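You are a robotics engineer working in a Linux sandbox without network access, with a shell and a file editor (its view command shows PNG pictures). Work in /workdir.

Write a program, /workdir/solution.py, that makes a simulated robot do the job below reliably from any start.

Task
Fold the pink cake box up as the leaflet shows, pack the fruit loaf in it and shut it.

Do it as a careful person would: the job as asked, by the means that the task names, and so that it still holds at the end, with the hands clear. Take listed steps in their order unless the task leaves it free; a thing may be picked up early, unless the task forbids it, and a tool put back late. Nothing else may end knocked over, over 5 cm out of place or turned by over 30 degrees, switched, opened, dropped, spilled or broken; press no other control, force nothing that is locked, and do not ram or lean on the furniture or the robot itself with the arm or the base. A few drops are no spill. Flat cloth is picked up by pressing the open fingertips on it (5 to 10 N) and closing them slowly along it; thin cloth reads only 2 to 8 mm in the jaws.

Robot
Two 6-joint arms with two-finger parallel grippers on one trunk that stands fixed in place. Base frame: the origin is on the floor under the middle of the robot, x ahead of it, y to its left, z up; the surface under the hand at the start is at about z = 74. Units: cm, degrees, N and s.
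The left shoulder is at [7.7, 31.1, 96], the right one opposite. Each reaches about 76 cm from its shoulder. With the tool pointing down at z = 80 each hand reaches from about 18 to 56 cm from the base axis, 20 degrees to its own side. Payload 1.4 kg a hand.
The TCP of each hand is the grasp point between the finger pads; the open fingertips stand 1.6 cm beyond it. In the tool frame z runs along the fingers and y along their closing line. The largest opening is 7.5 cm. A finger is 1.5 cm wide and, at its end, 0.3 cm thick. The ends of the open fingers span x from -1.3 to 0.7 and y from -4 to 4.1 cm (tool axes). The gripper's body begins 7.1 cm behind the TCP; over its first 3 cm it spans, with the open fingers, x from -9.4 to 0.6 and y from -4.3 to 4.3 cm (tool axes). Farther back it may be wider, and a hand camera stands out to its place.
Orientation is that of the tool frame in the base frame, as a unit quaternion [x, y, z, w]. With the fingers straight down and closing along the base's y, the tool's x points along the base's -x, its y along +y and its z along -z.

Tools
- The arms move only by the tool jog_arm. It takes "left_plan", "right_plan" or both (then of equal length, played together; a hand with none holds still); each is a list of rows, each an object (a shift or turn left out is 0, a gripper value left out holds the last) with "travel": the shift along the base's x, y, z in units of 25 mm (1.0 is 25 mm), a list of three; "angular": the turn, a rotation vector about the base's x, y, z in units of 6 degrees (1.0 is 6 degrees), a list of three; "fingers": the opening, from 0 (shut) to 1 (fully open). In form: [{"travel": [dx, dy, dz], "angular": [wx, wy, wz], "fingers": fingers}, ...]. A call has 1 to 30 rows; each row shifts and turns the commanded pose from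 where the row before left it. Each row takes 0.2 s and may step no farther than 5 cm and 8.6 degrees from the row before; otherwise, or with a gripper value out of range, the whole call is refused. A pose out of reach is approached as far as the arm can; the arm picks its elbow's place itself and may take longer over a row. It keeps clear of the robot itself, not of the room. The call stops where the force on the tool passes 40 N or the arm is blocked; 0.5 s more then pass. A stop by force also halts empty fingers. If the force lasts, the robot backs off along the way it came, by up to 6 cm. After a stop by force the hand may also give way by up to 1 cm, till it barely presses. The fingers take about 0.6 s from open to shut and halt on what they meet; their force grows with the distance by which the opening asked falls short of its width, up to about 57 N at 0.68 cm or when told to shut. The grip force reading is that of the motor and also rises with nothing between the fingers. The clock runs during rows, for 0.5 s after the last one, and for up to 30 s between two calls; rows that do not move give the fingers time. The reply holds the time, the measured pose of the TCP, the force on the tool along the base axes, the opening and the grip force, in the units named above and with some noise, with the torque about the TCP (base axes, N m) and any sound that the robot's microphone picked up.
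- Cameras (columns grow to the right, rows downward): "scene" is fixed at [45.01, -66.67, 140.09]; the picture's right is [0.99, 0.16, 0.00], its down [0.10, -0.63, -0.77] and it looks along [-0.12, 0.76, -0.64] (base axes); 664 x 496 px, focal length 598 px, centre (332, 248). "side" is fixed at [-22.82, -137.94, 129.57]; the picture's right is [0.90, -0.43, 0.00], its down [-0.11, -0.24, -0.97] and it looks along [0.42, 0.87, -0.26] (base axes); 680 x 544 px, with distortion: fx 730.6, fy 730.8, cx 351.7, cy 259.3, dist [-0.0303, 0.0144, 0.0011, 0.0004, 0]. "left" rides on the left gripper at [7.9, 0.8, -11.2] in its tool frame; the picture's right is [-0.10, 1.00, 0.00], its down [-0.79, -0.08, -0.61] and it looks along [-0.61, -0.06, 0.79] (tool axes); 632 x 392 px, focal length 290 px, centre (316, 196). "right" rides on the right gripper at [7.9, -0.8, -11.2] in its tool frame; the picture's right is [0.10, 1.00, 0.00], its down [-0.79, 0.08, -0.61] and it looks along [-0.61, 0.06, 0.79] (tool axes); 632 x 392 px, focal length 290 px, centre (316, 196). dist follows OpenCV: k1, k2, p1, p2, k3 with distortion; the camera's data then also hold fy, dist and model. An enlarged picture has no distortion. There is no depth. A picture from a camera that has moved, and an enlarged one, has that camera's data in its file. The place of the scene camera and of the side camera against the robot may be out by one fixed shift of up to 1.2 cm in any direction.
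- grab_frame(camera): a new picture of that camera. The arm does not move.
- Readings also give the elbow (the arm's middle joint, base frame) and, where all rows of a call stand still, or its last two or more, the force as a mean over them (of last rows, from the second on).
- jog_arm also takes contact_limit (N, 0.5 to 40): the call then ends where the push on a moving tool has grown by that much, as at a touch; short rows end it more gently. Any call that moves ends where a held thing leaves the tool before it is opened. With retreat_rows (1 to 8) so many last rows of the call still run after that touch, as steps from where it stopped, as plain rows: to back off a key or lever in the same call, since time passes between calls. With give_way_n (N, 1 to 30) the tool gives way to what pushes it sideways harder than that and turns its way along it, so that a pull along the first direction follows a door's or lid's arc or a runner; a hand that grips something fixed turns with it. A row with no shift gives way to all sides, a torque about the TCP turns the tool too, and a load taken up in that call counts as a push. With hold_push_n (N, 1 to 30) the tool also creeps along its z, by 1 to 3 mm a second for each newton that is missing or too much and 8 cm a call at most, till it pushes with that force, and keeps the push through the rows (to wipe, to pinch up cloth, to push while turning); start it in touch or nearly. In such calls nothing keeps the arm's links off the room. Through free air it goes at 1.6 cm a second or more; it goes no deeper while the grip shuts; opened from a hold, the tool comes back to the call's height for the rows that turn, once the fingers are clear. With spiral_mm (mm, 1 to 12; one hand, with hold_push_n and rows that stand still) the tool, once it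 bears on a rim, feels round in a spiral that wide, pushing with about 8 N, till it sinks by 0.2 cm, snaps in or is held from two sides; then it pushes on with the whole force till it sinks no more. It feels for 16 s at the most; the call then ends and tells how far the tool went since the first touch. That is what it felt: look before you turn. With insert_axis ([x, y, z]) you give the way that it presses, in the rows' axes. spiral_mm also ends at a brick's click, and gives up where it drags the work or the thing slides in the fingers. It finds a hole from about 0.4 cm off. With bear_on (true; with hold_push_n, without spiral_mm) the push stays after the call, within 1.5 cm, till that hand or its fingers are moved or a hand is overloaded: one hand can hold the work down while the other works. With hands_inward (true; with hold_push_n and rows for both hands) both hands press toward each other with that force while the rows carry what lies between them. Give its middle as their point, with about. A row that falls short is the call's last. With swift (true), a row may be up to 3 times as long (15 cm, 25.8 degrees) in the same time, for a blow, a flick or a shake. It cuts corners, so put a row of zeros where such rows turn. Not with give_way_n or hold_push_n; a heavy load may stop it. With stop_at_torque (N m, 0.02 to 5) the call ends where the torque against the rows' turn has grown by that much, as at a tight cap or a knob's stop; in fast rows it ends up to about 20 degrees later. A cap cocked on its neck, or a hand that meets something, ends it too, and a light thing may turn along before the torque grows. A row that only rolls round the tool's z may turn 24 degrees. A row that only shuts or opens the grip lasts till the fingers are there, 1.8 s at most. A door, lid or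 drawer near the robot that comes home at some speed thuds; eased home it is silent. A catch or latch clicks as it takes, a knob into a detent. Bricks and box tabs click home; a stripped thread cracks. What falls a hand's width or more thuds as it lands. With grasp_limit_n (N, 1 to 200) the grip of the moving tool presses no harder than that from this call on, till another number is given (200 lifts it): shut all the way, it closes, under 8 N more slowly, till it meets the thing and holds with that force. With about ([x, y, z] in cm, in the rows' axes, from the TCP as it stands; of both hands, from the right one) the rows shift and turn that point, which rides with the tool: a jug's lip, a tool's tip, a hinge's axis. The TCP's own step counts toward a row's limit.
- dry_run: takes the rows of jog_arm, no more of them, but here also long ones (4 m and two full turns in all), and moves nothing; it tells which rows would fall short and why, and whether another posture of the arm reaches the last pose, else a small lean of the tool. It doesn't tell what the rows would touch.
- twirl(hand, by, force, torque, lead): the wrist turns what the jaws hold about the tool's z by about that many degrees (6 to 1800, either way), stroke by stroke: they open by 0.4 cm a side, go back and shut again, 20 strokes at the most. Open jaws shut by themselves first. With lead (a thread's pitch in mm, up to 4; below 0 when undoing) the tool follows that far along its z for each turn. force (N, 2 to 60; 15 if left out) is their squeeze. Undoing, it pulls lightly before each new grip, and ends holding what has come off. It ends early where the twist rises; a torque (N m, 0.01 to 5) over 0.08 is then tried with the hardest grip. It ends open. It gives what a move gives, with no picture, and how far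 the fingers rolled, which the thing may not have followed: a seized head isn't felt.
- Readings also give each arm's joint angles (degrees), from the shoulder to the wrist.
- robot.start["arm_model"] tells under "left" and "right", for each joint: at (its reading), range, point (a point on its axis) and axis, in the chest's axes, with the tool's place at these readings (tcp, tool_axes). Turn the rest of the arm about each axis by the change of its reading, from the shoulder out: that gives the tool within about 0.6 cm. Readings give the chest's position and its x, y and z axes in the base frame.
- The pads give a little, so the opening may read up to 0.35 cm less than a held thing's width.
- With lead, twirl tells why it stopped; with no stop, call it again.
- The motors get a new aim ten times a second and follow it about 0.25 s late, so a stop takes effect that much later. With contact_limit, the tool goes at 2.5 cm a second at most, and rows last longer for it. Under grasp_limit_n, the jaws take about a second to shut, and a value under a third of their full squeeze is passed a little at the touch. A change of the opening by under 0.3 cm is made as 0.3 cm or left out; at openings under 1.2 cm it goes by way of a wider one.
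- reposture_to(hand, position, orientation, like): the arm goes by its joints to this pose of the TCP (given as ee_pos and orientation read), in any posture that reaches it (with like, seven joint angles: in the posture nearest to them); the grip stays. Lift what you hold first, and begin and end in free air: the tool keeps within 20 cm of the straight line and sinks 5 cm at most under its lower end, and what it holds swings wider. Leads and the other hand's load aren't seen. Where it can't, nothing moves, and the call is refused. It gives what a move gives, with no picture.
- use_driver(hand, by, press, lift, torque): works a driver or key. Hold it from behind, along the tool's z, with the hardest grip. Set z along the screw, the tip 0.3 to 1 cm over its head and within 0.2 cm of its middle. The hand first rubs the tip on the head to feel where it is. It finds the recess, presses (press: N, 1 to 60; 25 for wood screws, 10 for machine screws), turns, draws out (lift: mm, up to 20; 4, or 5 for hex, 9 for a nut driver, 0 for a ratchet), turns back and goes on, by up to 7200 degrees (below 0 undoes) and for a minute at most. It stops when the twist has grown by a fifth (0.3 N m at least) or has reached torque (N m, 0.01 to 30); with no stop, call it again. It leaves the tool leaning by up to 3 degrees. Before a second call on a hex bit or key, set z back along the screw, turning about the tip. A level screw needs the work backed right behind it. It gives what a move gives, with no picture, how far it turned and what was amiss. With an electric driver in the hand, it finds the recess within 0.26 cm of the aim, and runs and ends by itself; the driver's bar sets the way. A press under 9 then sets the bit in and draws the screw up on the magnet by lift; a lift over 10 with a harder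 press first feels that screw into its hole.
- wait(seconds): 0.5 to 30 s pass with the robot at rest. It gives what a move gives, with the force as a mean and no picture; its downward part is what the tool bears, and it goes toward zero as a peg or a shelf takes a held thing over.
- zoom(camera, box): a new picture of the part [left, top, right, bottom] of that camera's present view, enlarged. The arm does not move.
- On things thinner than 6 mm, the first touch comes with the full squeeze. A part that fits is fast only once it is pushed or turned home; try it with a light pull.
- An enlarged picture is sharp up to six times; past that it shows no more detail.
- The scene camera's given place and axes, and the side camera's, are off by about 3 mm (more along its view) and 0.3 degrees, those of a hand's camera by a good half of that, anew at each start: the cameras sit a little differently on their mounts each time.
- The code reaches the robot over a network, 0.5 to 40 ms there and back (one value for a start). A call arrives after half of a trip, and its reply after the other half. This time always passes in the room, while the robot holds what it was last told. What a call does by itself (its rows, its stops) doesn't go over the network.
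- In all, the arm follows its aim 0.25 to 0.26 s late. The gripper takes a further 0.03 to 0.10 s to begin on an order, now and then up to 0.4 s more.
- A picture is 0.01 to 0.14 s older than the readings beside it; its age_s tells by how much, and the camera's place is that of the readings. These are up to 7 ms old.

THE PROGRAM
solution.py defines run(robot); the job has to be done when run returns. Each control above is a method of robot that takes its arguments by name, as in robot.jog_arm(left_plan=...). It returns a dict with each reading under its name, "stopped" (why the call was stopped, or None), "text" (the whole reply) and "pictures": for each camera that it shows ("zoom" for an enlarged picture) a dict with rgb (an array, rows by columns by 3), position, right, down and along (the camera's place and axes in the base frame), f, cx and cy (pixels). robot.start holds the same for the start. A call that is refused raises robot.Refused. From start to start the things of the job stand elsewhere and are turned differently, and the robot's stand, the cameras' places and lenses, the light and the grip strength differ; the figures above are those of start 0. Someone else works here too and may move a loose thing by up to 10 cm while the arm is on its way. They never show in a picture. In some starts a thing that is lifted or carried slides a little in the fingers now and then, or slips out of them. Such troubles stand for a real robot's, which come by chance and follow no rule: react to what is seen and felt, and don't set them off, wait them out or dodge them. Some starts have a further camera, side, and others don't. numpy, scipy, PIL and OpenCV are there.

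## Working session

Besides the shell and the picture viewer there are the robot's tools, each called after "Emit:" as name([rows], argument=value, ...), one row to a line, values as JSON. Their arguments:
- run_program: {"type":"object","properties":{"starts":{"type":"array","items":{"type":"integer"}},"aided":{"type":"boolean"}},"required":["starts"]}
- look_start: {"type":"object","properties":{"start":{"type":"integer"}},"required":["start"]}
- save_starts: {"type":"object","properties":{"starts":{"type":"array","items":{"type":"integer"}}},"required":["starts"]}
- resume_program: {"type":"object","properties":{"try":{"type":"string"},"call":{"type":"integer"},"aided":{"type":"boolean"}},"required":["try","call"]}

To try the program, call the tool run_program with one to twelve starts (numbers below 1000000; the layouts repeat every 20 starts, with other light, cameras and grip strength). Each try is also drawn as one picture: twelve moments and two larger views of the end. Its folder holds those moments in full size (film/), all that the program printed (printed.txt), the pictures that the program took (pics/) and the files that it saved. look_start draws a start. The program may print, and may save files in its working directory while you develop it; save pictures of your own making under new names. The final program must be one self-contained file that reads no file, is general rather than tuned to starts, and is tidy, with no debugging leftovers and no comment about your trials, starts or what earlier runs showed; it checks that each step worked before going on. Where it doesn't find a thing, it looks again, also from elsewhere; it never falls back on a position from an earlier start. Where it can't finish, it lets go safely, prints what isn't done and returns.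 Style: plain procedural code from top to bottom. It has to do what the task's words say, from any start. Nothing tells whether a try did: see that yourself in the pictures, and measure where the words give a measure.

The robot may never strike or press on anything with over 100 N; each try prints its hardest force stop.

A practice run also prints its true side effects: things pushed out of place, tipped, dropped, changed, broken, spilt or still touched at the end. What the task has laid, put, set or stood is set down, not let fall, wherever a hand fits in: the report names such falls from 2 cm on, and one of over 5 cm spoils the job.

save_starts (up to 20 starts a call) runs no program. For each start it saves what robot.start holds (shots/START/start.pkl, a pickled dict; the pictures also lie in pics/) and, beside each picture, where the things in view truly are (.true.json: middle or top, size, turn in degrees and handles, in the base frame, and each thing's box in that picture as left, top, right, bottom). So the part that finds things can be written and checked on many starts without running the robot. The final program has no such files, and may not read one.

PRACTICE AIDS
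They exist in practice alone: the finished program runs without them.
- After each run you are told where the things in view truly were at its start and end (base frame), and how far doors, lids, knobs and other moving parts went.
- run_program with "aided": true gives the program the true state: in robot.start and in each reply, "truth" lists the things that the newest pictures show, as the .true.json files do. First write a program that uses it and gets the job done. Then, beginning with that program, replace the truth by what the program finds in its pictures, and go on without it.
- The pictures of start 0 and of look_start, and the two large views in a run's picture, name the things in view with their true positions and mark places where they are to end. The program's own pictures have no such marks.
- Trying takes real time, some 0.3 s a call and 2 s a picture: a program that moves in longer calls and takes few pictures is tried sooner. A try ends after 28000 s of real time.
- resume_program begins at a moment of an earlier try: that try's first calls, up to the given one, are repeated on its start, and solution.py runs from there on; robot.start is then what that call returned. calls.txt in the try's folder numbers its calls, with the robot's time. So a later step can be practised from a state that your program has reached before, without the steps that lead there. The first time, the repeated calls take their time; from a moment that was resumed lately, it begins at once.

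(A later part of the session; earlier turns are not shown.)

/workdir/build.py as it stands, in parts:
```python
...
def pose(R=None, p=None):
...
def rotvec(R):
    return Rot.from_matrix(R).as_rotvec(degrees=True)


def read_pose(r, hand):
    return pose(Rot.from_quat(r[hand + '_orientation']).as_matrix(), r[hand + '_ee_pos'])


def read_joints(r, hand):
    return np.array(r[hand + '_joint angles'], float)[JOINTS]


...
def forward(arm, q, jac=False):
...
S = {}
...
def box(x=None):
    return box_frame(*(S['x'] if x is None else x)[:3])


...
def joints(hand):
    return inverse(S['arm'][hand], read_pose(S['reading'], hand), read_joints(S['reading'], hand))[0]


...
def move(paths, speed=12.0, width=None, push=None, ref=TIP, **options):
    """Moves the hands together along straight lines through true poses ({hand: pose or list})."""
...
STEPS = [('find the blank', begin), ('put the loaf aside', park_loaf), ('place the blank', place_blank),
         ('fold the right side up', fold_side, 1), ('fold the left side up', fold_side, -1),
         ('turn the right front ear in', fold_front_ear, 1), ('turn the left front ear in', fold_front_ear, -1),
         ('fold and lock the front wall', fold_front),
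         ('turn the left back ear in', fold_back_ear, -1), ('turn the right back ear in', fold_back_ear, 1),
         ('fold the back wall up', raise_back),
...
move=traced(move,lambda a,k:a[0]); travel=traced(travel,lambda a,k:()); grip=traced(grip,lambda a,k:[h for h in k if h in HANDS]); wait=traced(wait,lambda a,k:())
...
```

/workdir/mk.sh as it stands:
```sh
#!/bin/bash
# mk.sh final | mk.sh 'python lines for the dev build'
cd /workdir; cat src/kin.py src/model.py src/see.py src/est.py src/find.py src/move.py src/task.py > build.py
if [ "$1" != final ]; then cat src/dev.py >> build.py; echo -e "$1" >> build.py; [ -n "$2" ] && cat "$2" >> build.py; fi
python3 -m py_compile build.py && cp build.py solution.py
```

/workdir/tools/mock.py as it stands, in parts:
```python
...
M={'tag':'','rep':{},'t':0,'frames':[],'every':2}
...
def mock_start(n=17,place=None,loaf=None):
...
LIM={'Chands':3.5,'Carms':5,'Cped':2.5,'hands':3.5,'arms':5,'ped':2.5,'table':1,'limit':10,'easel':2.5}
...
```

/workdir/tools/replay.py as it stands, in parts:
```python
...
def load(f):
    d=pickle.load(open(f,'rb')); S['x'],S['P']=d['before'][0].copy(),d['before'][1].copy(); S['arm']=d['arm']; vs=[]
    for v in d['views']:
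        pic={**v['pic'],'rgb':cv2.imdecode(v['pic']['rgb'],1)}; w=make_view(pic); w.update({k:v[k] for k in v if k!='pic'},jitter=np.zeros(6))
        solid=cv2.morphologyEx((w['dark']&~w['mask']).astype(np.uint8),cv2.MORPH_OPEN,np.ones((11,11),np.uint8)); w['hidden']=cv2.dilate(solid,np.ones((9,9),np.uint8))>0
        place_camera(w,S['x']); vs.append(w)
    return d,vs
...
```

Emit:
resume_program(try="069_start8", call=123, aided=true)

```text
start 8: the program ran to its end; ended at 243 s after 23 calls; force stops 0; side effects: none; picture: runs/071_start8/film.png
truly, at the start (base frame, cm): pink cake box middle [31.9, 8.3, 74.1], turned -175.0 degrees; fruit loaf middle [30.1, -27.4, 75.5], turned 171.0 degrees; pink cake box inside top [31.9, 8.1, 74.3], turned -175.0 degrees; pink cake box front wall middle [31.2, 16.1, 74.1], turned to -0.0 degrees (shut 90.0, open 0.0); pink cake box wall top middle [30.9, 19.0, 74.1], turned to -0.0 degrees (shut 90.0, open 0.0); pink cake box lid flap middle [33.9, -13.6, 74.1], turned to -0.0 degrees (shut 90.0, open 0.0); pink cake box inner wall middle [30.6, 22.0, 74.1], turned to 0.0 degrees (shut 90.0, open 0.0); pink cake box right front ear middle [20.9, 15.0, 74.1], turned to -0.0 degrees (shut 90.0, open 0.0); pink cake box lid middle [33.3, -6.8, 74.1], turned to -0.0 degrees (shut 90.0, open 0.0); pink cake box right lid wing middle [24.4, -7.9, 74.1], turned to 0.0 degrees (shut 90.0, open 0.0); pink cake box right side middle [21.6, 7.3, 74.1], turned to -0.0 degrees (shut 90.0, open 0.0); pink cake box left front ear middle [41.4, 16.9, 74.1], turned to -0.0 degrees (shut 90.0, open 0.0); pink cake box left side middle [42.2, 9.2, 74.1], turned to -0.0 degrees (shut 90.0, open 0.0); pink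 cake box back wall middle [32.6, 0.5, 74.1], turned to -0.0 degrees (shut 90.0, open 0.0); pink cake box left lid wing middle [42.3, -6.2, 74.1], turned to 0.0 degrees (shut 90.0, open 0.0); pink cake box right back ear middle [22.4, -0.4, 74.1], turned to 0.0 degrees (shut 90.0, open 0.0)
truly, at the end (base frame, cm): pink cake box middle [39.5, -0.3, 74.1], turned -94.0 degrees; fruit loaf middle [50.7, -25.3, 75.5], turned -180.0 degrees; pink cake box inside top [39.7, -0.3, 74.3], turned -94.0 degrees; pink cake box back wall middle [47.3, -0.8, 74.1], turned to 0.0 degrees (shut 90.0, open 0.0); pink cake box left back ear middle [47.7, 7.6, 76.8], turned to -10.2 degrees (shut 90.0, open 0.0); pink cake box right front ear middle [31.3, -8.2, 76.8], turned to -12.4 degrees (shut 90.0, open 0.0); pink cake box lid middle [54.6, -1.2, 74.1], turned to 0.0 degrees (shut 90.0, open 0.0); pink cake box left side middle [40.0, 7.5, 76.8], turned to 85.9 degrees (shut 90.0, open 0.0); pink cake box left lid wing middle [55.4, 7.7, 74.2], turned to 0.1 degrees (shut 90.0, open 0.0); pink cake box right side middle [39.0, -8.1, 76.8], turned to 86.6 degrees (shut 90.0, open 0.0); pink cake box right back ear middle [46.7, -9.2, 76.8], turned to -12.4 degrees (shut 90.0, open 0.0); pink cake box front wall middle [31.7, 0.2, 74.2], turned to 0.0 degrees (shut 90.0, open 0.0); pink cake box wall top middle [28.7, 0.4, 74.2], turned to 0.1 degrees (shut 90.0, open 0.0); pink cake box inner wall middle [25.8, 0.5, 74.2], turned to 0.1 degrees (shut 90.0, open 0.0); pink cake box lid flap middle [61.4, -1.6, 74.2], turned to 0.0 degrees (shut 90.0, open 0.0); pink cake box right lid wing middle [54.3, -10.2, 74.2], turned to 0.1 degrees (shut 90.0, open 0.0)
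truly, parts that move: pink cake box front wall turns from 90 (shut) to 0 (open) degrees: -0 at the start, -0 to -0 on the way, 0 at the end; pink cake box wall top turns from 90 (shut) to 0 (open) degrees: -0 at the start, -0 to 0.1 on the way, 0.1 at the end; pink cake box lid flap turns from 90 (shut) to 0 (open) degrees: -0 at the start, -0 to -0 on the way, 0 at the end; pink cake box inner wall turns from 90 (shut) to 0 (open) degrees: 0 at the start, 0 to 0.1 on the way, 0.1 at the end; pink cake box right front ear turns from 90 (shut) to 0 (open) degrees: -0 at the start, -12.4 to -0 on the way, -12.4 at the end; pink cake box lid turns from 90 (shut) to 0 (open) degrees: -0 at the start, -0 to -0 on the way, 0 at the end; pink cake box right lid wing turns from 90 (shut) to 0 (open) degrees: 0 at the start, 0 to 0.1 on the way, 0.1 at the end; pink cake box right side turns from 90 (shut) to 0 (open) degrees: -0 at the start, -0 to 86.7 on the way, 86.6 at the end
```

```bash
cd /workdir && cut -c1-230 runs/071_start8/log.txt | sed 's/  */ /g'
```

```text
RESUME (np.float64(0.13000000000000078), '/workdir/runs/069_start8/cp_5.pkl', 5)
STEP 5 turn the right front ear in #123 t221
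 send t222.4 q [28.2 32.2 83.1 69.4 92.7 18.4] cmd-q [-0.3 1.4 0.4 1.2 1. -0.6] goal-q [ 0.2 0.1 -0.4 -0.1 0.1 0.2] F [-0.4, -0.7, 2.5] [-0.1, 0.0, 0.03] [36.23, 13.13, 89.62]
 still t223.2 q [28.2 32.2 83.2 69.4 92.7 18.4] cmd-q [-0.3 1.4 0.4 1.3 1. -0.6] goal-q [ 0.2 0.1 -0.4 -0.1 0.1 0.2] F [-0.9, -0.7, 1.1] [-0.06, -0.04, 0.0] [36.23, 13.14, 89.61]
 still t223.9 q [28.2 32.2 83.2 69.4 92.7 18.4] cmd-q [-0.3 1.4 0.3 1.3 1. -0.6] goal-q [ 0.2 0.1 -0.5 -0. 0.1 0.2] F [-0.6, -0.7, 2.4] [-0.06, 0.0, 0.04] [36.22, 13.15, 89.61]
 still t224.6 q [28.1 32.3 83.1 69.5 92.6 18.4] cmd-q [-0.3 1.3 0.4 1.2 1. -0.6] goal-q [ 0.2 -0. -0.3 -0.2 0.2 0.2] F [-0.1, -1.1, 1.4] [-0.12, -0.04, 0.04] [36.22, 13.15, 89.6]
 still t225.3 q [28.1 32.3 83.2 69.5 92.6 18.4] cmd-q [-0.3 1.4 0.4 1.2 1. -0.6] goal-q [ 0.3 0. -0.4 -0.1 0.2 0.2] F [-0.9, -0.5, 1.6] [-0.06, -0.02, 0.02] [36.21, 13.16, 89.59]
 send t230.5 q [28.1 72.6 23.5 78.6 79. 6.5] cmd-q [-0.6 3. -4.7 1.9 -1.4 -1.1] goal-q [-0. 1.7 -3. 0.6 0. -0.4] F [4.2, -2.2, 0.7] [0.16, 0.03, 0.03] [48.43, 3.25, 83.36]
 still t231.2 q [28.1 72.5 23.6 78.4 79.1 6.5] cmd-q [-0.6 3. -4.8 2.1 -1.4 -1.2] goal-q [-0.1 1.7 -3.2 0.8 -0. -0.4] F [1.9, -1.4, 2.0] [0.12, 0.03, 0.04] [48.47, 3.23, 83.34]
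 still t231.9 q [28.1 73.1 22.9 79. 79. 6.4] cmd-q [-0.6 2.5 -4.2 1.5 -1.4 -1.1] goal-q [-0.1 1.2 -2.5 0.2 0. -0.3] F [2.4, -2.7, 0.8] [0.12, 0.04, 0.09] [48.35, 3.29, 83.18]
 still t232.6 q [28.1 73. 23.1 78.9 79. 6.4] cmd-q [-0.6 2.6 -4.3 1.6 -1.4 -1.1] goal-q [-0. 1.2 -2.7 0.3 0. -0.3] F [3.3, -1.9, 1.6] [0.13, 0.02, 0.03] [48.35, 3.3, 83.17]
 still t233.3 q [28.1 73. 23.2 78.9 79. 6.4] cmd-q [-0.6 2.6 -4.4 1.7 -1.4 -1.1] goal-q [-0. 1.3 -2.8 0.3 0. -0.3] F [2.8, -2.4, 1.4] [0.11, 0.05, 0.03] [48.35, 3.3, 83.16]
 send t234.2 q [28. 71.5 26.6 74.6 78.9 6.5] cmd-q [-0.5 -0.5 -0. -0.8 -1.2 -1.2] goal-q [-0. 1.2 -0.8 0.8 0.2 -0.4] F [3.9, -2.4, 0.2] [0.07, 0.06, 0.05] [49.11, 2.86, 82.86]
 still t235.0 q [28. 70.9 28.2 74. 78.8 6.4] cmd-q [-0.5 0.1 -1.7 -0.2 -1.1 -1.1] goal-q [ 0. 1.8 -2.5 1.4 0.3 -0.3] F [-5.1, 1.7, -0.6] [0.08, 0.01, 0.04] [48.9, 2.97, 82.68]
 still t235.7 q [28. 70.6 28.9 73.5 78.8 6.5] cmd-q [-0.5 0.5 -2.3 0.2 -1.1 -1.2] goal-q [ 0. 2.1 -3.1 1.8 0.2 -0.5] F [-4.7, 1.9, -1.1] [0.05, -0.05, 0.03] [48.91, 2.97, 82.69]
 still t236.4 q [28. 70.6 28.7 73.6 78.8 6.5] cmd-q [-0.5 0.4 -2.2 0.1 -1.1 -1.2] goal-q [ 0. 2.1 -3. 1.7 0.2 -0.5] F [-4.9, 1.3, -1.0] [0.09, -0.02, 0.05] [48.92, 2.97, 82.7]
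 still t237.1 q [28. 70.7 28.6 73.7 78.8 6.5] cmd-q [-0.5 0.3 -2. 0.1 -1.1 -1.2] goal-q [ 0. 2. -2.8 1.7 0.2 -0.4] F [-3.4, 2.1, -1.4] [0.03, -0.01, 0.08] [48.93, 2.97, 82.7]
 t fold_front_ear:1071 #138 t237 | box [39.4 -0.2 -93. ] | loaf [50.7 -25.3 -180. 1.5]
LOOK 1 fold_front_ear:1072 #140 agree 51/133 147/148 err [-0. -0.4 -0.6] cpu 0.2
 send t238.9 q [27.9 70.5 39.9 61.8 78.6 6.7] cmd-q [-0.5 3.4 -1.8 0.3 -0.9 0.4] goal-q [ 0.1 1.5 -2.6 1.8 0.5 -0.5] F [-10.1, 6.2, 4.2] [0.03, -0.06, -0.04] [49.11, 2.84, 77.9]
 still t239.6 q [27.9 71.6 40.7 62.8 78.4 6.7] cmd-q [-0.4 2.3 -2.6 -0.8 -0.7 0.3] goal-q [ 0.1 0.4 -3.4 0.8 0.7 -0.5] F [-9.5, 4.4, 1.6] [0.08, 0.05, -0.03] [48.06, 3.38, 76.66]
 still t240.3 q [27.9 71.7 40. 62.8 78.3 6.7] cmd-q [-0.4 2.2 -1.9 -0.8 -0.7 0.3] goal-q [ 0.1 0.3 -2.7 0.8 0.7 -0.6] F [-8.8, 4.0, 0.8] [0.05, 0.04, -0.02] [48.34, 3.25, 76.9]
 still t241.0 q [27.9 71.7 39.9 62.9 78.3 6.7] cmd-q [-0.4 2.2 -1.8 -0.8 -0.7 0.3] goal-q [ 0.1 0.3 -2.6 0.8 0.7 -0.5] F [-8.5, 4.0, 0.2] [0.06, 0.05, -0.03] [48.35, 3.25, 76.9]
 still t241.7 q [27.9 71.7 39.9 62.9 78.3 6.7] cmd-q [-0.4 2.2 -1.8 -0.8 -0.7 0.3] goal-q [ 0.1 0.3 -2.6 0.8 0.7 -0.5] F [-8.8, 3.9, 1.1] [0.04, 0.05, -0.06] [48.35, 3.25, 76.9]
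 m fold_front_ear:1073 #145 t242 | box [39.5 -0.3 -94. ] | l tip [-3.3 8.6 1.2] off [-0.2 -0.8 -0.8] F [-3. -9. 1.] w 0.00 | r tip [8.6 -8.5 7. ] off [0.2 -0. -0. ] F [2. -0. 2.] w 7.48
 send t242.6 q [27.8 72.5 40.7 60.9 78.3 6.7] cmd-q [-0.3 2.3 -1.5 -0.7 -0.6 0.4] goal-q [ 0.2 0.3 -2.3 0.9 0.8 -0.5] F [-5.2, 2.7, 0.9] [0.08, 0.04, -0.03] [48.54, 3.16, 75.93]
 m press:875 #146 t243 | l tip [-3.2 8.7 0.2] off [-0.1 -0.7 -0.6] F [-2. -5. 1.] w 0.00
```

```bash
cd /workdir && cat > /tmp/w.py <<'E'
exec(open('/workdir/tools/tune.py').read())
d,k=sys.argv[1],int(sys.argv[2])
mock_start(int(d.split('start')[1])); R=S['robot']
s=pickle.load(open('/workdir/runs/%s/cp_%d.pkl'%(d,k),'rb'))[0]; S.update(s); S['robot']=R
def say(tag,*a):
    r=M['rep'].pop('',{})
    print(tag,'L',S['goal']['left'].round(0),'R',S['goal']['right'].round(0),' '.join('%s %.1f %s;'%(k,*v) for k,v in r.items() if v[0]<LIM[k]+1))
what,f,*a=STEPS[k]; globals()[f.__name__](*a)
E
python3 /tmp/w.py 069_start13 12;python3 /tmp/w.py 069_start15 12; python3 /tmp/w.py 069_start1 12;  python3 /tmp/w.py 069_start8 5; grep -B8 TROUBLE runs/069_start15/log.txt | cut -c1-200
```

```text
 hold_front:983 L [ 22.   2. 110.  57.  83.  22.] R [19. 58. 61. 61. 90.  1.] 
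 slide_held:946 L [ 22.   2. 110.  57.  83.  22.] R [ 21.  36. 103.  42.  90. -10.] 
 fold_wing:1238 L [ 18.  11. 132.   1.  58.  45.] R [ 21.  36. 103.  42.  90. -10.] easel 3.3 lhand;
 fold_wing:1241 L [ 24.  25. 126. -10.  61.  50.] R [ 21.  36. 103.  42.  90. -10.] easel 3.0 lwrist;
 fold_wing:1243 L [ 54.  14. 146. -30.  91. -72.] R [ 21.  36. 103.  42.  90. -10.] easel 3.5 lwrist;
 fold_wing:1245 L [ 40.  15. 128.  -9.  77. -16.] R [ 21.  36. 103.  42.  90. -10.] 
 fold_wing:1247 L [ 37.  -3. 134.   4.  75. -19.] R [ 21.  36. 103.  42.  90. -10.] 
 survey_lid:1204 L [60. 14. 94. 54. 95. 90.] R [ 21.  36. 103.  42.  90. -10.] 
 hold_front:983 L [ 20.   2. 110.  57.  82.  21.] R [20. 59. 60. 61. 90. -0.] 
 slide_held:946 L [ 20.   2. 110.  57.  82.  21.] R [ 22.  36. 102.  42.  90. -11.] 
 fold_wing:1238 L [ 17.  11. 130.   4.  57.  43.] R [ 22.  36. 102.  42.  90. -11.] easel 2.8 lhand;
 fold_wing:1241 L [ 22.  25. 125.  -7.  60.  48.] R [ 22.  36. 102.  42.  90. -11.] easel 2.1 lwrist;
 fold_wing:1243 L [ 53.  14. 145. -28.  89. -73.] R [ 22.  36. 102.  42.  90. -11.] easel 2.6 lwrist;
 fold_wing:1245 L [ 39.  15. 127.  -6.  76. -17.] R [ 22.  36. 102.  42.  90. -11.] 
 fold_wing:1247 L [ 35.  -2. 133.   6.  73. -20.] R [ 22.  36. 102.  42.  90. -11.] 
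 survey_lid:1204 L [59. 13. 95. 54. 94. 89.] R [ 22.  36. 102.  42.  90. -11.] 
 hold_front:983 L [ 20.   2. 110.  58.  81.  23.] R [20. 61. 56. 65. 90.  1.] 
 slide_held:946 L [ 20.   2. 110.  58.  81.  23.] R [ 22.  37. 101.  44.  90.  -9.] 
 fold_wing:1238 L [ 16.  11. 133.   1.  55.  46.] R [ 22.  37. 101.  44.  90.  -9.] easel 3.3 lhand;
 fold_wing:1241 L [ 21.  25. 127. -11.  58.  51.] R [ 22.  37. 101.  44.  90.  -9.] easel 2.2 lwrist;
 fold_wing:1243 L [ 53.  14. 148. -32.  89. -70.] R [ 22.  37. 101.  44.  90.  -9.] easel 2.5 lwrist;
 fold_wing:1245 L [ 39.  14. 130. -10.  75. -14.] R [ 22.  37. 101.  44.  90.  -9.] 
 fold_wing:1247 L [ 34.  -4. 136.   3.  72. -17.] R [ 22.  37. 101.  44.  90.  -9.] 
 survey_lid:1204 L [59. 13. 95. 54. 93. 92.] R [ 22.  37. 101.  44.  90.  -9.] 
 fold_front_ear:1071 L [28. 73. 26. 75. 79.  6.] R [  34.   25.  109.   55.   64. -112.] limit 8.8 lj4; hands 4.4 rail/f-1;
 fold_front_ear:1073 L [28. 73. 37. 64. 79.  6.] R [  34.   26.  110.   54.   64. -112.] 
 press:875 L [28. 74. 38. 62. 79.  6.] R [  34.   26.  110.   54.   64. -112.] 
 press:876 L [28. 74. 38. 61. 79.  6.] R [  34.   26.  110.   54.   64. -112.] 
 fold_front_ear:1075 L [28. 74. 38. 61. 79.  6.] R [  34.   30.  113.   47.   64. -112.] 
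 fold_front_ear:1076 L [28. 74. 38. 61. 79.  6.] R [  37.   33.  107.   48.   64. -109.] 
 fold_front_ear:1078 L [28. 74. 38. 61. 79.  6.] R [ 37.  27. 119.   8.  92.  13.] hands 4.3 rail/u-1;
 fold_front_ear:1080 L [28. 74. 38. 61. 79.  6.] R [ 37.  28. 117.  17.  69. -43.] hands 4.3 rail/u-1;
 fold_front_ear:1083 L [28. 74. 38. 61. 79.  6.] R [ 37.  22. 113.  27.  69. -43.] 
 let_go:881 L [28. 72. 28. 73. 79.  6.] R [ 37.  22. 113.  27.  69. -43.] 
 fold_front_ear:1085 L [26. 47. 58. 79. 93. 15.] R [ 37.  22. 113.  27.  69. -43.] limit 8.6 lj4; hands 4.1 rail/f-1;
 survey:996 L [29. 33. 82. 70. 93. 18.] R [27. 25. 94. 61. 87. 29.] limit 8.6 lj4; hands 4.4 rail/f-1;
LOOK 70 fold_wing:1239 #342 agree 11/11 84/85 err [-0.5 -0.5  0.7]  cpu 0.3
 m fold_wing:1241 #343 t614 | l tip [10.6 12.5 8.6] off [0.2 -0.1 0.3] F [-2. 3. 1.] w 5.00
 g pinch_card:869 #344 t616 back 47 lid -3 wingR 12 | l tip [10.7 12.5 8.5] off [0.2 -0.2 0.1] F [-1. 4. 2.] w 0.20
 m fold_wing:1243 #345 t622 back 37 flap -17 lid 4 wingR 157 | l tip [3.9 12.9 8.2] off [-0.2 0.2 -0.1] F [-0. 3. 6.] w 0.20
 w fold_wing:1244 #346 t630 
 m fold_wing:1245 #347 t633 back 40 flap -8 lid 1 wingR 93 | box [37.3 -12.6 31. ] | l tip [7.2 11.1 10.2] off [0.1 -0.2 0.3] F [-1. 3. 0.] w 0.20
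  NOTE 348 left hand out of reach, approached as far as the arm can: row 1 (row 1: the arm can't take that pose from this posture; short by 0.0 cm and 3.0 degrees)
 g fold_wing:1246 #348 t634 | l tip [7.2 11.1 10.2] off [0. 0. 0.] F [0. 1. 0.] w 3.01
TROUBLE fold_wing (1,) left hand out of reach, approached as far as the arm can: row 1 (row 1: the arm can't take that pose from this posture; short by 0.0 cm and 3.0 degrees) #348
```

```bash
cd /workdir && cat > /tmp/x.py <<'E'
def show(tag):
    q=joints('left'); r=S['reading']; C=forward(S['arm']['left'],S['command']['left']); T=read_pose(r,'left')
    print(tag,'t%.1f'%r['clock'],'q',q.round(1),'cmd-q',(S['command']['left']-q).round(1),'dp',(C[:3,3]-T[:3,3]).round(1),'dr',rotvec(C[:3,:3]@T[:3,:3].T).round(1),'F',r['left_force'],'real-q',(read_joints(r,'left')-q).round(1))
    try:
        d=S['robot'].dry_run(left_plan=[{'travel':[0,0,0]}]); print('      DRY',d['text'][:400].replace('\n',' | '))
    except Exception as e: print(e)
_send=send
def send(*a,**k):
    try: _send(*a,**k)
    finally: show('   send')
E
./mk.sh "DEV.update(retry=False,stop=13,resume=69)" /tmp/x.py
```

```text
(no output)
```

Emit:
resume_program(try="069_start13", call=299, aided=true)

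```text
start 13: the program ran to its end; ended at 596 s after 35 calls; force stops 0; side effects: cake box front is still touched; cake box inner is still touched; picture: runs/072_start13/film.png
truly, at the start (base frame, cm): pink cake box middle [40.8, 23.2, 74.1], turned 28.0 degrees; fruit loaf middle [42.0, -4.2, 75.5], turned -97.0 degrees; pink cake box inside top [40.7, 23.4, 74.3], turned 28.0 degrees; pink cake box left back ear middle [28.1, 25.2, 74.1], turned to 0.0 degrees (shut 90.0, open 0.0); pink cake box left lid wing middle [25.6, 32.5, 74.1], turned to 0.0 degrees (shut 90.0, open 0.0); pink cake box back wall middle [37.1, 30.1, 74.1], turned to -0.0 degrees (shut 90.0, open 0.0); pink cake box left side middle [31.8, 18.3, 74.1], turned to -0.0 degrees (shut 90.0, open 0.0); pink cake box lid middle [33.6, 36.5, 74.1], turned to -0.0 degrees (shut 90.0, open 0.0); pink cake box lid flap middle [30.4, 42.5, 74.1], turned to -0.0 degrees (shut 90.0, open 0.0); pink cake box left front ear middle [35.5, 11.5, 74.1], turned to -0.0 degrees (shut 90.0, open 0.0); pink cake box right lid wing middle [41.4, 41.0, 74.1], turned to 0.0 degrees (shut 90.0, open 0.0); pink cake box right back ear middle [46.2, 35.0, 74.1], turned to 0.0 degrees (shut 90.0, open 0.0); pink cake box front wall middle [44.6, 16.4, 74.1], turned to -0.0 degrees (shut 90.0, open 0.0); pink cake box right side middle [49.9, 28.2, 74.1], turned to -0.0 degrees (shut 90.0, open 0.0); pink cake box wall top middle [46.0, 13.7, 74.1], turned to -0.0 degrees (shut 90.0, open 0.0); pink cake box inner wall middle [47.4, 11.1, 74.1], turned to 0.0 degrees (shut 90.0, open 0.0)
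truly, at the end (base frame, cm): pink cake box middle [37.6, -13.1, 74.2], turned 30.0 degrees; fruit loaf middle [49.4, -25.9, 75.5], turned -180.0 degrees; pink cake box inside top [37.5, -13.0, 74.4], turned 30.0 degrees; pink cake box wall top middle [40.0, -17.3, 79.5], turned to 89.4 degrees (shut 90.0, open 0.0); pink cake box left front ear middle [35.9, -19.7, 76.9], turned to 89.6 degrees (shut 90.0, open 0.0); pink cake box right lid wing middle [37.8, 0.7, 82.1], turned to 92.4 degrees (shut 90.0, open 0.0); pink cake box inner wall middle [39.9, -17.1, 76.9], turned to 91.1 degrees (shut 90.0, open 0.0); pink cake box front wall middle [40.2, -17.6, 76.9], turned to 89.5 degrees (shut 90.0, open 0.0); pink cake box left side middle [30.9, -17.0, 76.8], turned to 89.3 degrees (shut 90.0, open 0.0); pink cake box right front ear middle [44.1, -15.0, 77.0], turned to 89.6 degrees (shut 90.0, open 0.0); pink cake box lid middle [31.2, -2.0, 80.5], turned to 0.8 degrees (shut 90.0, open 0.0); pink cake box lid flap middle [28.4, 2.7, 84.7], turned to -7.7 degrees (shut 90.0, open 0.0); pink cake box left back ear middle [31.0, -11.3, 76.9], turned to 88.9 degrees (shut 90.0, open 0.0); pink cake box right side middle [44.3, -9.3, 76.9], turned to 89.3 degrees (shut 90.0, open 0.0); pink cake box right back ear middle [39.2, -6.4, 76.9], turned to 85.6 degrees (shut 90.0, open 0.0); pink cake box back wall middle [34.0, -6.9, 75.9], turned to 39.2 degrees (shut 90.0, open 0.0)
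truly, parts that move: pink cake box left back ear turns from 90 (shut) to 0 (open) degrees: 0 at the start, -20.5 to 150.3 on the way, 88.9 at the end; pink cake box left lid wing turns from 90 (shut) to 0 (open) degrees: 0 at the start, 0 to 155.3 on the way, 92.3 at the end; pink cake box back wall turns from 90 (shut) to 0 (open) degrees: -0 at the start, -0.5 to 90.5 on the way, 39.2 at the end; pink cake box left side turns from 90 (shut) to 0 (open) degrees: -0 at the start, -0 to 143.6 on the way, 89.3 at the end; pink cake box lid turns from 90 (shut) to 0 (open) degrees: -0 at the start, -1.9 to 6 on the way, 0.8 at the end; pink cake box lid flap turns from 90 (shut) to 0 (open) degrees: -0 at the start, -18.4 to 1.3 on the way, -7.7 at the end; pink cake box left front ear turns from 90 (shut) to 0 (open) degrees: -0 at the start, -20.5 to 148.9 on the way, 89.6 at the end; pink cake box right lid wing turns from 90 (shut) to 0 (open) degrees: 0 at the start, 0 to 156.6 on the way, 92.4 at the end
```

```bash
cd /workdir && cut -c1-330 runs/072_start13/log.txt | sed 's/  */ /g'
```

```text
RESUME (np.float64(0.030100000000004713), '/workdir/runs/069_start13/cp_12.pkl', 12)
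STEP 12 fold the right wing in #299 t560
 send t560.8 q [37.9 26.3 75.8 58.8 85. 55.9] cmd-q [ 0.5 1.2 -1. -0.8 0.7 1.1] dp [ 0.5 -0.7 -0.3] dr [-0.1 -0.6 0.7] F [-2.7, 2.5, -0.9] real-q [-0.1 0.1 -0.2 0.1 -0.1 -0.1]
 DRY every row is in reach
 send t563.0 q [ 22.1 2.5 109.5 56.1 83. 21.8] cmd-q [-0.2 -1.5 0.9 -0.7 -0.8 -0.8] dp [-0.1 -0. 0.3] dr [-1.1 -1. -0.7] F [4.0, -3.6, 1.4] real-q [ 0. 0.2 -0.2 0.2 0. -0.1]
 DRY every row is in reach
 t hold_front:983 #303 t563 | box [48.6 -10.6 18. ] | loaf [49.4 -25.9 -180. 1.5]
 send t565.3 q [ 22.1 2.6 109.4 56.1 83. 21.5] cmd-q [-0.3 -1.6 1. -0.7 -0.8 -0.4] dp [-0.2 -0. 0.3] dr [-1.1 -1. -0.3] F [3.5, -1.8, 0.9] real-q [-0. 0.1 -0.1 -0. 0. 0. ]
 DRY every row is in reach
 m slide_held:946 #305 t565 lid 0 | box [37.2 -13.2 30. ] | r tip [-13.2 -4.4 3.5] off [-0.4 0.1 0.1] F [5. -0. -1.] w 0.88
 send t566.3 q [ 22.1 2.6 109.4 56.1 83. 21.6] cmd-q [-0.2 -1.6 1. -0.7 -0.8 -0.5] dp [-0.2 -0. 0.3] dr [-1.1 -1. -0.4] F [3.4, -1.6, 1.9] real-q [ 0. -0. -0. -0. 0. -0.1]
 DRY every row is in reach
 send t567.2 q [ 22.1 2.6 109.4 56.1 83. 21.6] cmd-q [-0.2 -1.6 1. -0.7 -0.8 -0.5] dp [-0.2 -0. 0.3] dr [-1.1 -1. -0.4] F [4.1, -1.8, 0.6] real-q [ 0. -0. -0. 0. 0. -0.1]
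 DRY every row is in reach
 send t568.2 q [ 22.1 2.6 109.5 56.1 83. 21.6] cmd-q [-0.2 -1.5 1. -0.7 -0.8 -0.5] dp [-0.2 -0. 0.3] dr [-1.1 -1. -0.4] F [2.7, -2.6, 1.8] real-q [ 0. 0. -0.1 -0. 0. -0.1]
 DRY every row is in reach
LOOK 1 hold_front:985 #312 agree 85/86 err [-0.4 0.3 -0.4] cpu 0.1
 send t569.3 q [ 22.1 2.5 107.8 58.8 82.8 21.5] cmd-q [-0.2 -1.7 -1.3 1.4 -0.7 -0.4] dp [-0. -0.1 1.4] dr [-1.2 -1.3 -0.4] F [-0.4, -0.6, -2.4] real-q [-0.1 0. -0. -0. -0. -0.1]
 DRY every row is in reach
 send t571.5 q [ 17.4 3.1 121.7 19.5 57.5 42.9] cmd-q [-0.4 1.1 0.4 -0.9 -1. 1.6] dp [ 0. -0.1 -0.5] dr [-1.1 1.9 0.9] F [0.3, -0.7, 2.3] real-q [ 0. 0.1 -0.1 0. -0. 0.1]
 DRY every row is in reach
 send t573.1 q [ 17.5 11.6 130.2 2.9 57.4 43.3] cmd-q [-0.5 0.8 1.2 -1.8 -0.9 1.2] dp [-0.2 0.1 -0.6] dr [-1. 1.2 0.8] F [0.0, -0.7, 1.9] real-q [ 0. 0. 0. -0.1 -0. -0. ]
 DRY every row is in reach
 t fold_wing:1238 #318 t573 | box [37.5 -13. 31. ]
LOOK 2 fold_wing:1239 #320 agree 10/12 86/87 err [-0.3 0.3 -0.4] cpu 0.2
 send t575.5 q [ 23.1 24.7 125.2 -8.9 60.6 48.6] cmd-q [ 0.2 1.5 -1.1 -1.7 0.8 1.1] dp [ 0.9 -0.4 -0.2] dr [-0.3 -0.8 1. ] F [-4.4, 3.1, 1.7] real-q [-0.1 0.1 -0. -0.1 -0.1 0.1]
 DRY every row is in reach
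 m fold_wing:1241 #322 t576 | l tip [10.3 12.8 8.4] off [-0.1 -0.1 0.2] F [-2. 5. 2.] w 5.00
 send t577.3 q [ 23.1 24.8 125.2 -9. 61. 49. ] cmd-q [ 0.2 1.4 -1.1 -1.6 0.4 0.7] dp [ 0.8 -0.4 -0.2] dr [-0.4 -0.8 0.5] F [-3.9, 2.7, 1.7] real-q [ 0. 0. -0.1 0. -0.1 -0. ]
 DRY every row is in reach
 g pinch_card:869 #324 t577 back 46 lid -2 wingR 12 | box [37.6 -13. 30. ] | l tip [10.4 12.7 8.4] off [-0. -0.1 0.2] F [-2. 4. 2.] w 0.20
 send t583.3 q [ 53.1 13.7 146.1 -30.6 89.5 -71.8] cmd-q [ 0.4 1.2 0.8 -1.3 1.4 -2. ] dp [-0.1 0.4 -0.6] dr [ 2. -1.6 -0.6] F [-0.7, 1.3, 4.2] real-q [-0. 0. -0.1 -0. -0. 0. ]
 DRY every row is in reach
 m fold_wing:1243 #326 t583 back 38 flap -17 lid 3 wingR 156 | l tip [3.9 12.9 8.1] off [-0.3 0. -0.1] F [0. 1. 4.] w 0.20
 w fold_wing:1244 #327 t592 
 send t594.8 q [ 39.7 14.8 127.8 -8.6 76.6 -17.6] cmd-q [-0.4 1.5 -1.4 1.8 -0.9 1.7] dp [-0.1 -0. -0.6] dr [0.1 2.9 0.9] F [-3.3, 2.8, 0.5] real-q [-0. 0.1 0. -0.1 -0.1 -0.1]
 DRY every row is in reach
 m fold_wing:1245 #329 t595 back 39 flap -8 lid 1 wingR 92 | l tip [7.1 11.5 10. ] off [0. -0.1 0.2] F [-1. 4. 0.] w 0.20
 NOTE 330 left hand out of reach, approached as far as the arm can: row 1 (row 1: the arm can't take that pose from this posture; short by 0.0 cm and 3.0 degrees)
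 send t596.2 q [ 39.8 14.8 127.8 -8.7 76.5 -17.6] cmd-q [0. 0. 0. 0. 0. 0.] dp [-0. -0. 0.] dr [0. 0. 0.] F [-0.4, 0.5, -0.1] real-q [ 0. 0. -0.1 0. 0.1 -0.1]
 DRY every row is in reach
 g fold_wing:1246 #331 t596 | l tip [7.1 11.4 10.1] off [0. 0. 0.] F [-0. 1. -0.] w 3.00
TROUBLE fold_wing (1,) left hand out of reach, approached as far as the arm can: row 1 (row 1: the arm can't take that pose from this posture; short by 0.0 cm and 3.0 degrees) #331
```

```bash
cd /workdir && cat > /tmp/x.py <<'E'
def show(tag):
    q=joints('left'); r=S['reading']; C=forward(S['arm']['left'],S['command']['left']); T=read_pose(r,'left')
    print(tag,'t%.1f'%r['clock'],'q',q.round(1),'cmd-q',(S['command']['left']-q).round(1),'dp',(C[:3,3]-T[:3,3]).round(1),'dr',rotvec(C[:3,:3]@T[:3,:3].T).round(1),'F',r['left_force'],'T',r['left_torque'])
_send=send
def send(*a,**k):
    try: _send(*a,**k)
    finally: show('   send')
def probe():
    for sg in (1,-1,1,-1):
        c=S['command']['left']+sg*np.array([4,-5,5,5,5,5]); send({'left':[c]*3},{})
        try: send({'left':[c]*3},{})
        except Failed as e: print(e)
_fw=fold_wing
def fold_wing(s):
    try: _fw(s)
    except Failed as e:
        print(S['reading']['text'][-900:]); print({k:v for k,v in S['reading'].items() if k not in('text','truth','pictures') and 'right' not in k})
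        move({'left':pose(p=box()[:3,:3]@[0,8,8])@S['aim']['left']},8,free=False)
        probe()
STEPS[12]=('x',fold_wing,1)
E
./mk.sh "DEV.update(retry=False,stop=13,resume=69)" /tmp/x.py
```

```text
(no output)
```

Emit:
resume_program(try="069_start13", call=299, aided=true)

```text
start 13: the program ran to its end; ended at 604 s after 23 calls; force stops 0; side effects: cake box front is still touched; cake box inner is still touched; picture: runs/073_start13/film.png
truly, at the start (base frame, cm): pink cake box middle [40.8, 23.2, 74.1], turned 28.0 degrees; fruit loaf middle [42.0, -4.2, 75.5], turned -97.0 degrees; pink cake box inside top [40.7, 23.4, 74.3], turned 28.0 degrees; pink cake box left back ear middle [28.1, 25.2, 74.1], turned to 0.0 degrees (shut 90.0, open 0.0); pink cake box left lid wing middle [25.6, 32.5, 74.1], turned to 0.0 degrees (shut 90.0, open 0.0); pink cake box back wall middle [37.1, 30.1, 74.1], turned to -0.0 degrees (shut 90.0, open 0.0); pink cake box left side middle [31.8, 18.3, 74.1], turned to -0.0 degrees (shut 90.0, open 0.0); pink cake box lid middle [33.6, 36.5, 74.1], turned to -0.0 degrees (shut 90.0, open 0.0); pink cake box lid flap middle [30.4, 42.5, 74.1], turned to -0.0 degrees (shut 90.0, open 0.0); pink cake box left front ear middle [35.5, 11.5, 74.1], turned to -0.0 degrees (shut 90.0, open 0.0); pink cake box right lid wing middle [41.4, 41.0, 74.1], turned to 0.0 degrees (shut 90.0, open 0.0); pink cake box right back ear middle [46.2, 35.0, 74.1], turned to 0.0 degrees (shut 90.0, open 0.0); pink cake box front wall middle [44.6, 16.4, 74.1], turned to -0.0 degrees (shut 90.0, open 0.0); pink cake box right side middle [49.9, 28.2, 74.1], turned to -0.0 degrees (shut 90.0, open 0.0); pink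 cake box wall top middle [46.0, 13.7, 74.1], turned to -0.0 degrees (shut 90.0, open 0.0); pink cake box inner wall middle [47.4, 11.1, 74.1], turned to 0.0 degrees (shut 90.0, open 0.0)
truly, at the end (base frame, cm): pink cake box middle [37.5, -13.2, 74.2], turned 30.0 degrees; fruit loaf middle [49.4, -25.9, 75.5], turned -180.0 degrees; pink cake box inside top [37.4, -13.0, 74.4], turned 30.0 degrees; pink cake box wall top middle [39.9, -17.4, 79.6], turned to 89.4 degrees (shut 90.0, open 0.0); pink cake box left front ear middle [35.8, -19.7, 76.9], turned to 89.6 degrees (shut 90.0, open 0.0); pink cake box inner wall middle [39.8, -17.1, 76.9], turned to 91.1 degrees (shut 90.0, open 0.0); pink cake box front wall middle [40.1, -17.7, 76.9], turned to 89.5 degrees (shut 90.0, open 0.0); pink cake box left side middle [30.9, -17.0, 76.8], turned to 89.3 degrees (shut 90.0, open 0.0); pink cake box left back ear middle [31.0, -11.3, 76.9], turned to 88.9 degrees (shut 90.0, open 0.0); pink cake box right side middle [44.2, -9.3, 77.0], turned to 89.3 degrees (shut 90.0, open 0.0); pink cake box right back ear middle [39.1, -6.4, 77.0], turned to 85.6 degrees (shut 90.0, open 0.0); pink cake box back wall middle [33.9, -6.9, 75.9], turned to 40.1 degrees (shut 90.0, open 0.0); pink cake box left lid wing middle [25.4, -6.5, 82.1], turned to 92.3 degrees (shut 90.0, open 0.0); pink cake box lid flap middle [28.3, 2.6, 84.8], turned to -7.6 degrees (shut 90.0, open 0.0); pink cake box lid middle [31.1, -2.1, 80.6], turned to -0.1 degrees (shut 90.0, open 0.0); pink cake box right lid wing middle [37.7, 0.6, 82.2], turned to 92.4 degrees (shut 90.0, open 0.0)
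truly, parts that move: pink cake box left back ear turns from 90 (shut) to 0 (open) degrees: 0 at the start, 0 to 88.9 on the way, 88.9 at the end; pink cake box left lid wing turns from 90 (shut) to 0 (open) degrees: 0 at the start, 0 to 92.3 on the way, 92.3 at the end; pink cake box back wall turns from 90 (shut) to 0 (open) degrees: -0 at the start, -0 to 45.4 on the way, 40.1 at the end; pink cake box left side turns from 90 (shut) to 0 (open) degrees: -0 at the start, -0 to 89.3 on the way, 89.3 at the end; pink cake box lid turns from 90 (shut) to 0 (open) degrees: -0 at the start, -2 to 2.2 on the way, -0.1 at the end; pink cake box lid flap turns from 90 (shut) to 0 (open) degrees: -0 at the start, -17.3 to -0 on the way, -7.6 at the end; pink cake box left front ear turns from 90 (shut) to 0 (open) degrees: -0 at the start, -0 to 89.6 on the way, 89.6 at the end; pink cake box right lid wing turns from 90 (shut) to 0 (open) degrees: 0 at the start, 0 to 156.7 on the way, 92.4 at the end
```

```bash
cd /workdir && tail -n +18 runs/073_start13/log.txt | cut -c1-1200  | sed 's/  */ /g'
```

```text
 m fold_wing:1241 #312 t575 | l tip [10.3 12.8 8.3] off [-0.1 -0. 0.1] F [-1. 4. 1.] w 5.00
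 send t577.2 q [ 23.2 24.6 125.8 -9.8 61.1 49.4] cmd-q [ 0.4 1.3 -1.2 -1.1 0.7 0.8] dp [ 0.7 -0.5 -0.2] dr [-0.2 -0.6 0.6] F [-4.1, 3.1, 1.7] T [-0.03, 0.09, -0.08]
 g pinch_card:869 #313 t577 back 45 lid -2 wingR 12 | l tip [10.5 12.7 8.4] off [0. -0.1 0.1] F [-2. 5. 2.] w 0.20
 send t583.2 q [ 53.4 13.6 146.3 -30.8 89.7 -71.4] cmd-q [ 0.5 1.2 0.6 -0.9 1.7 -2.1] dp [-0.1 0.4 -0.7] dr [ 2.4 -1.6 -0.6] F [0.1, 0.4, 3.3] T [-0.09, 0.26, 0.03]
 m fold_wing:1243 #314 t583 back 38 flap -17 lid 2 wingR 156 | box [37.5 -13.1 30. ] | l tip [3.9 12.9 8.1] off [-0.2 0. -0.1] F [0. 0. 3.] w 0.20
 w fold_wing:1244 #315 t592 
 send t594.7 q [ 40. 14.7 127.9 -8.7 76.8 -17.3] cmd-q [-0.3 1.5 -1.4 1.9 -0.8 1.5] dp [-0.1 -0. -0.7] dr [0.2 2.8 0.8] F [-3.2, 2.8, 0.3] T [-0.01, -0.1, -0.12]
 m fold_wing:1245 #316 t595 back 40 flap -8 lid -0 wingR 92 | l tip [7.2 11.4 10.1] off [0.1 -0.2 0.3] F [-1. 4. 0.] w 0.20
 send t596.4 q [ 40.1 14.6 127.8 -8.7 76.9 -17.3] cmd-q [-0.4 1.5 -1.3 1.9 -0.9 1.5] dp [-0.1 0.1 -0.7] dr [0.3 2.9 0.9] F [-0.4, 0.5, -0.1] T [0.0, 0.0, 0.04]
 g fold_wing:1246 #317 t596 | l tip [7.2 11.3 10.1] off [0.1 -0.2 0.3] F [-0. 1. -0.] w 3.00
 send t598.2 q [ 36.1 -2.9 134.2 3.8 74.1 -19.9] cmd-q [-0.5 -1.3 0.9 1.6 -0.8 -0.8] dp [-0.6 0.6 -0.1] dr [ 0.5 0.8 -0.6] F [3.5, -3.6, -0.2] T [-0.02, -0.02, 0.11]
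 m fold_wing:1247 #318 t598 | l tip [7. 17.3 15. ] off [-0.1 -0.1 0.2] F [1. -5. -0.] w 3.00
 send t599.3 q [ 35.9 -8.5 125.4 17.3 74. -20.1] cmd-q [-0.3 -0.3 -1. 1.2 -0.7 -0.6] dp [0.1 0. 0.6] dr [-0.2 -0.2 -0.6] F [-1.3, -0.6, -2.5] T [-0.05, -0.04, 0.06]
 send t603.5 q [60. 13.5 93.8 54.2 94.9 88.7] cmd-q [ 0.3 0.9 -1. 1. 0.9 1.3] dp [ 0.1 -0.1 -0.2] dr [ 0.9 -0. 1.2] F [-2.1, 5.5, -2.6] T [-0.06, 0.0, -0.06]
 t survey_lid:1204 #320 t604 
LOOK 4 survey_lid:1205 #322 agree 166/169 81/82 err [-0.4 0.3 0.1] cpu 1.4
STOP 13 #322 t604
END back 40 bearL 89 bearR 86 fearL 90 fearR 90 flap -8 front 90 inner 91 lid -0 sideL 89 sideR 89 top 89 wingL 92 wingR 92 box [ 37.5 -13.2 30. ] loaf [ 49.4 -25.9 -180. 1.5] t604
```

```bash
cd /workdir && grep -rhoE "short by [0-9.]+ cm and [0-9.]+ degrees|the arm was blocked" runs/*/log.txt runs/*/printed.txt 2>/dev/null | sort | uniq -c; grep -rlE "short by 0.0|arm was blocked" runs/*/log.txt runs/*/printed.txt; grep -rE -A1 -B1 "short by 0.0|arm was blocked" runs/0[0-6][0-8]*/log.txt runs/*/printed.txt | cut -c1-250 | head -40
```

```text
      6 short by 0.0 cm and 3.0 degrees
      1 short by 0.3 cm and 0.0 degrees
      1 short by 0.3 cm and 5.0 degrees
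      1 short by 1.0 cm and 0.0 degrees
      2 short by 1.1 cm and 0.0 degrees
      1 short by 1.2 cm and 0.0 degrees
      1 short by 1.5 cm and 1.0 degrees
      1 short by 1.7 cm and 0.0 degrees
      1 short by 1.8 cm and 1.0 degrees
      1 short by 10.2 cm and 0.0 degrees
      1 short by 10.4 cm and 0.0 degrees
      1 short by 10.8 cm and 0.0 degrees
      1 short by 11.0 cm and 0.0 degrees
      1 short by 11.3 cm and 0.0 degrees
      1 short by 2.0 cm and 0.0 degrees
      1 short by 4.1 cm and 0.0 degrees
      2 short by 4.2 cm and 0.0 degrees
      1 short by 54.3 cm and 0.0 degrees
      2 short by 6.1 cm and 0.0 degrees
      6 the arm was blocked
runs/035_start17/log.txt
runs/069_start13/log.txt
runs/069_start15/log.txt
runs/069_start8/log.txt
runs/070_start8/log.txt
runs/072_start13/log.txt
runs/035_start17/log.txt-    raise Failed(trouble)
runs/035_start17/log.txt:<run_path>.Failed: stopped in row 3 (left hand): the arm was blocked (forearm on the other arm); the commanded pose is now the measured one
runs/035_start17/log.txt-
```

```bash
cd /workdir && cat > /tmp/x.py <<'E'
def show(tag):
    q=joints('left'); r=S['reading']; C=forward(S['arm']['left'],S['command']['left']); T=read_pose(r,'left')
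    print(tag,'t%.1f'%r['clock'],'q',q.round(1),'cmd-q',(S['command']['left']-q).round(1),'dp',(C[:3,3]-T[:3,3]).round(1),'dr',rotvec(C[:3,:3]@T[:3,:3].T).round(1),'F',r['left_force'])
def go(c,n=8):
    try: send({'left':list(np.linspace(S['command']['left'],c,n+1)[1:])+[np.array(c,float)]*3},{})
    except Failed as e: print(e)
    show('  go')
def probe():
    c=S['command']['left'].copy()
    for sg in (1,-1):
        go(c+sg*np.array([4,-5,5,-5,5,5]),3); go(c,3)
def x():
    home=np.array([28,32,83,69,92,18.]); go(home); probe()
    print('j4 sweep')
    for j4 in (74,77,80,83,86): go([26,47,58,j4,93,15],4)
    go(home); probe()
    print('reach sweep')
    for j3 in (50,40,32,26,20,15): go([28,72-0.5*(j3-26)-6,j3,70,79,6],8)
    print('back')
    for j3 in (26,40,50): go([28,72-0.5*(j3-26)-6,j3,70,79,6],4)
    go(home); probe()
STEPS[5]=('x',x)
E
./mk.sh "DEV.update(retry=False,stop=6,resume=69)" /tmp/x.py
```

```text
(no output)
```

Emit:
resume_program(try="069_start8", call=123, aided=true)

```text
start 8: the program ran to its end; ended at 282 s after 29 calls; force stops 0; side effects: none; picture: runs/074_start8/film.png
truly, at the start (base frame, cm): pink cake box middle [31.9, 8.3, 74.1], turned -175.0 degrees; fruit loaf middle [30.1, -27.4, 75.5], turned 171.0 degrees; pink cake box inside top [31.9, 8.1, 74.3], turned -175.0 degrees; pink cake box front wall middle [31.2, 16.1, 74.1], turned to -0.0 degrees (shut 90.0, open 0.0); pink cake box wall top middle [30.9, 19.0, 74.1], turned to -0.0 degrees (shut 90.0, open 0.0); pink cake box lid flap middle [33.9, -13.6, 74.1], turned to -0.0 degrees (shut 90.0, open 0.0); pink cake box inner wall middle [30.6, 22.0, 74.1], turned to 0.0 degrees (shut 90.0, open 0.0); pink cake box right front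 ear middle [20.9, 15.0, 74.1], turned to -0.0 degrees (shut 90.0, open 0.0); pink cake box lid middle [33.3, -6.8, 74.1], turned to -0.0 degrees (shut 90.0, open 0.0); pink cake box right lid wing middle [24.4, -7.9, 74.1], turned to 0.0 degrees (shut 90.0, open 0.0); pink cake box right side middle [21.6, 7.3, 74.1], turned to -0.0 degrees (shut 90.0, open 0.0); pink cake box left front ear middle [41.4, 16.9, 74.1], turned to -0.0 degrees (shut 90.0, open 0.0); pink cake box left side middle [42.2, 9.2, 74.1], turned to -0.0 degrees (shut 90.0, open 0.0); pink cake box back wall middle [32.6, 0.5, 74.1], turned to -0.0 degrees (shut 90.0, open 0.0); pink cake box left lid wing middle [42.3, -6.2, 74.1], turned to 0.0 degrees (shut 90.0, open 0.0); pink cake box right back ear middle [22.4, -0.4, 74.1], turned to 0.0 degrees (shut 90.0, open 0.0)
truly, at the end (base frame, cm): pink cake box middle [39.4, -0.2, 74.2], turned -93.0 degrees; fruit loaf middle [50.7, -25.3, 75.5], turned -180.0 degrees; pink cake box inside top [39.6, -0.3, 74.3], turned -93.0 degrees; pink cake box left front ear middle [32.2, 8.6, 76.8], turned to -10.2 degrees (shut 90.0, open 0.0); pink cake box left side middle [39.9, 7.6, 76.8], turned to 85.9 degrees (shut 90.0, open 0.0); pink cake box right side middle [39.0, -8.0, 76.8], turned to 86.7 degrees (shut 90.0, open 0.0); pink cake box right front ear middle [31.3, -8.2, 76.8], turned to -12.4 degrees (shut 90.0, open 0.0); pink cake box left back ear middle [47.6, 7.7, 76.8], turned to -10.2 degrees (shut 90.0, open 0.0); pink cake box right back ear middle [46.6, -9.1, 76.8], turned to -12.4 degrees (shut 90.0, open 0.0); pink cake box front wall middle [31.6, 0.2, 74.2], turned to 0.0 degrees (shut 90.0, open 0.0); pink cake box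 wall top middle [28.6, 0.4, 74.2], turned to 0.1 degrees (shut 90.0, open 0.0); pink cake box inner wall middle [25.7, 0.6, 74.2], turned to 0.1 degrees (shut 90.0, open 0.0); pink cake box back wall middle [47.2, -0.7, 74.2], turned to 0.0 degrees (shut 90.0, open 0.0); pink cake box right lid wing middle [54.2, -10.1, 74.2], turned to 0.1 degrees (shut 90.0, open 0.0); pink cake box left lid wing middle [55.3, 7.8, 74.2], turned to 0.1 degrees (shut 90.0, open 0.0); pink cake box lid middle [54.5, -1.1, 74.2], turned to -0.0 degrees (shut 90.0, open 0.0)
truly, parts that move: pink cake box front wall turns from 90 (shut) to 0 (open) degrees: -0 at the start, -0 to -0 on the way, 0 at the end; pink cake box wall top turns from 90 (shut) to 0 (open) degrees: -0 at the start, -0 to 0.1 on the way, 0.1 at the end; pink cake box lid flap turns from 90 (shut) to 0 (open) degrees: -0 at the start, -0 to -0 on the way, 0 at the end; pink cake box inner wall turns from 90 (shut) to 0 (open) degrees: 0 at the start, 0 to 0.1 on the way, 0.1 at the end; pink cake box right front ear turns from 90 (shut) to 0 (open) degrees: -0 at the start, -12.4 to -0 on the way, -12.4 at the end; pink cake box lid turns from 90 (shut) to 0 (open) degrees: -0 at the start, -0 to -0 on the way, -0 at the end; pink cake box right lid wing turns from 90 (shut) to 0 (open) degrees: 0 at the start, 0 to 0.1 on the way, 0.1 at the end; pink cake box right side turns from 90 (shut) to 0 (open) degrees: -0 at the start, -0 to 86.7 on the way, 86.7 at the end
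```

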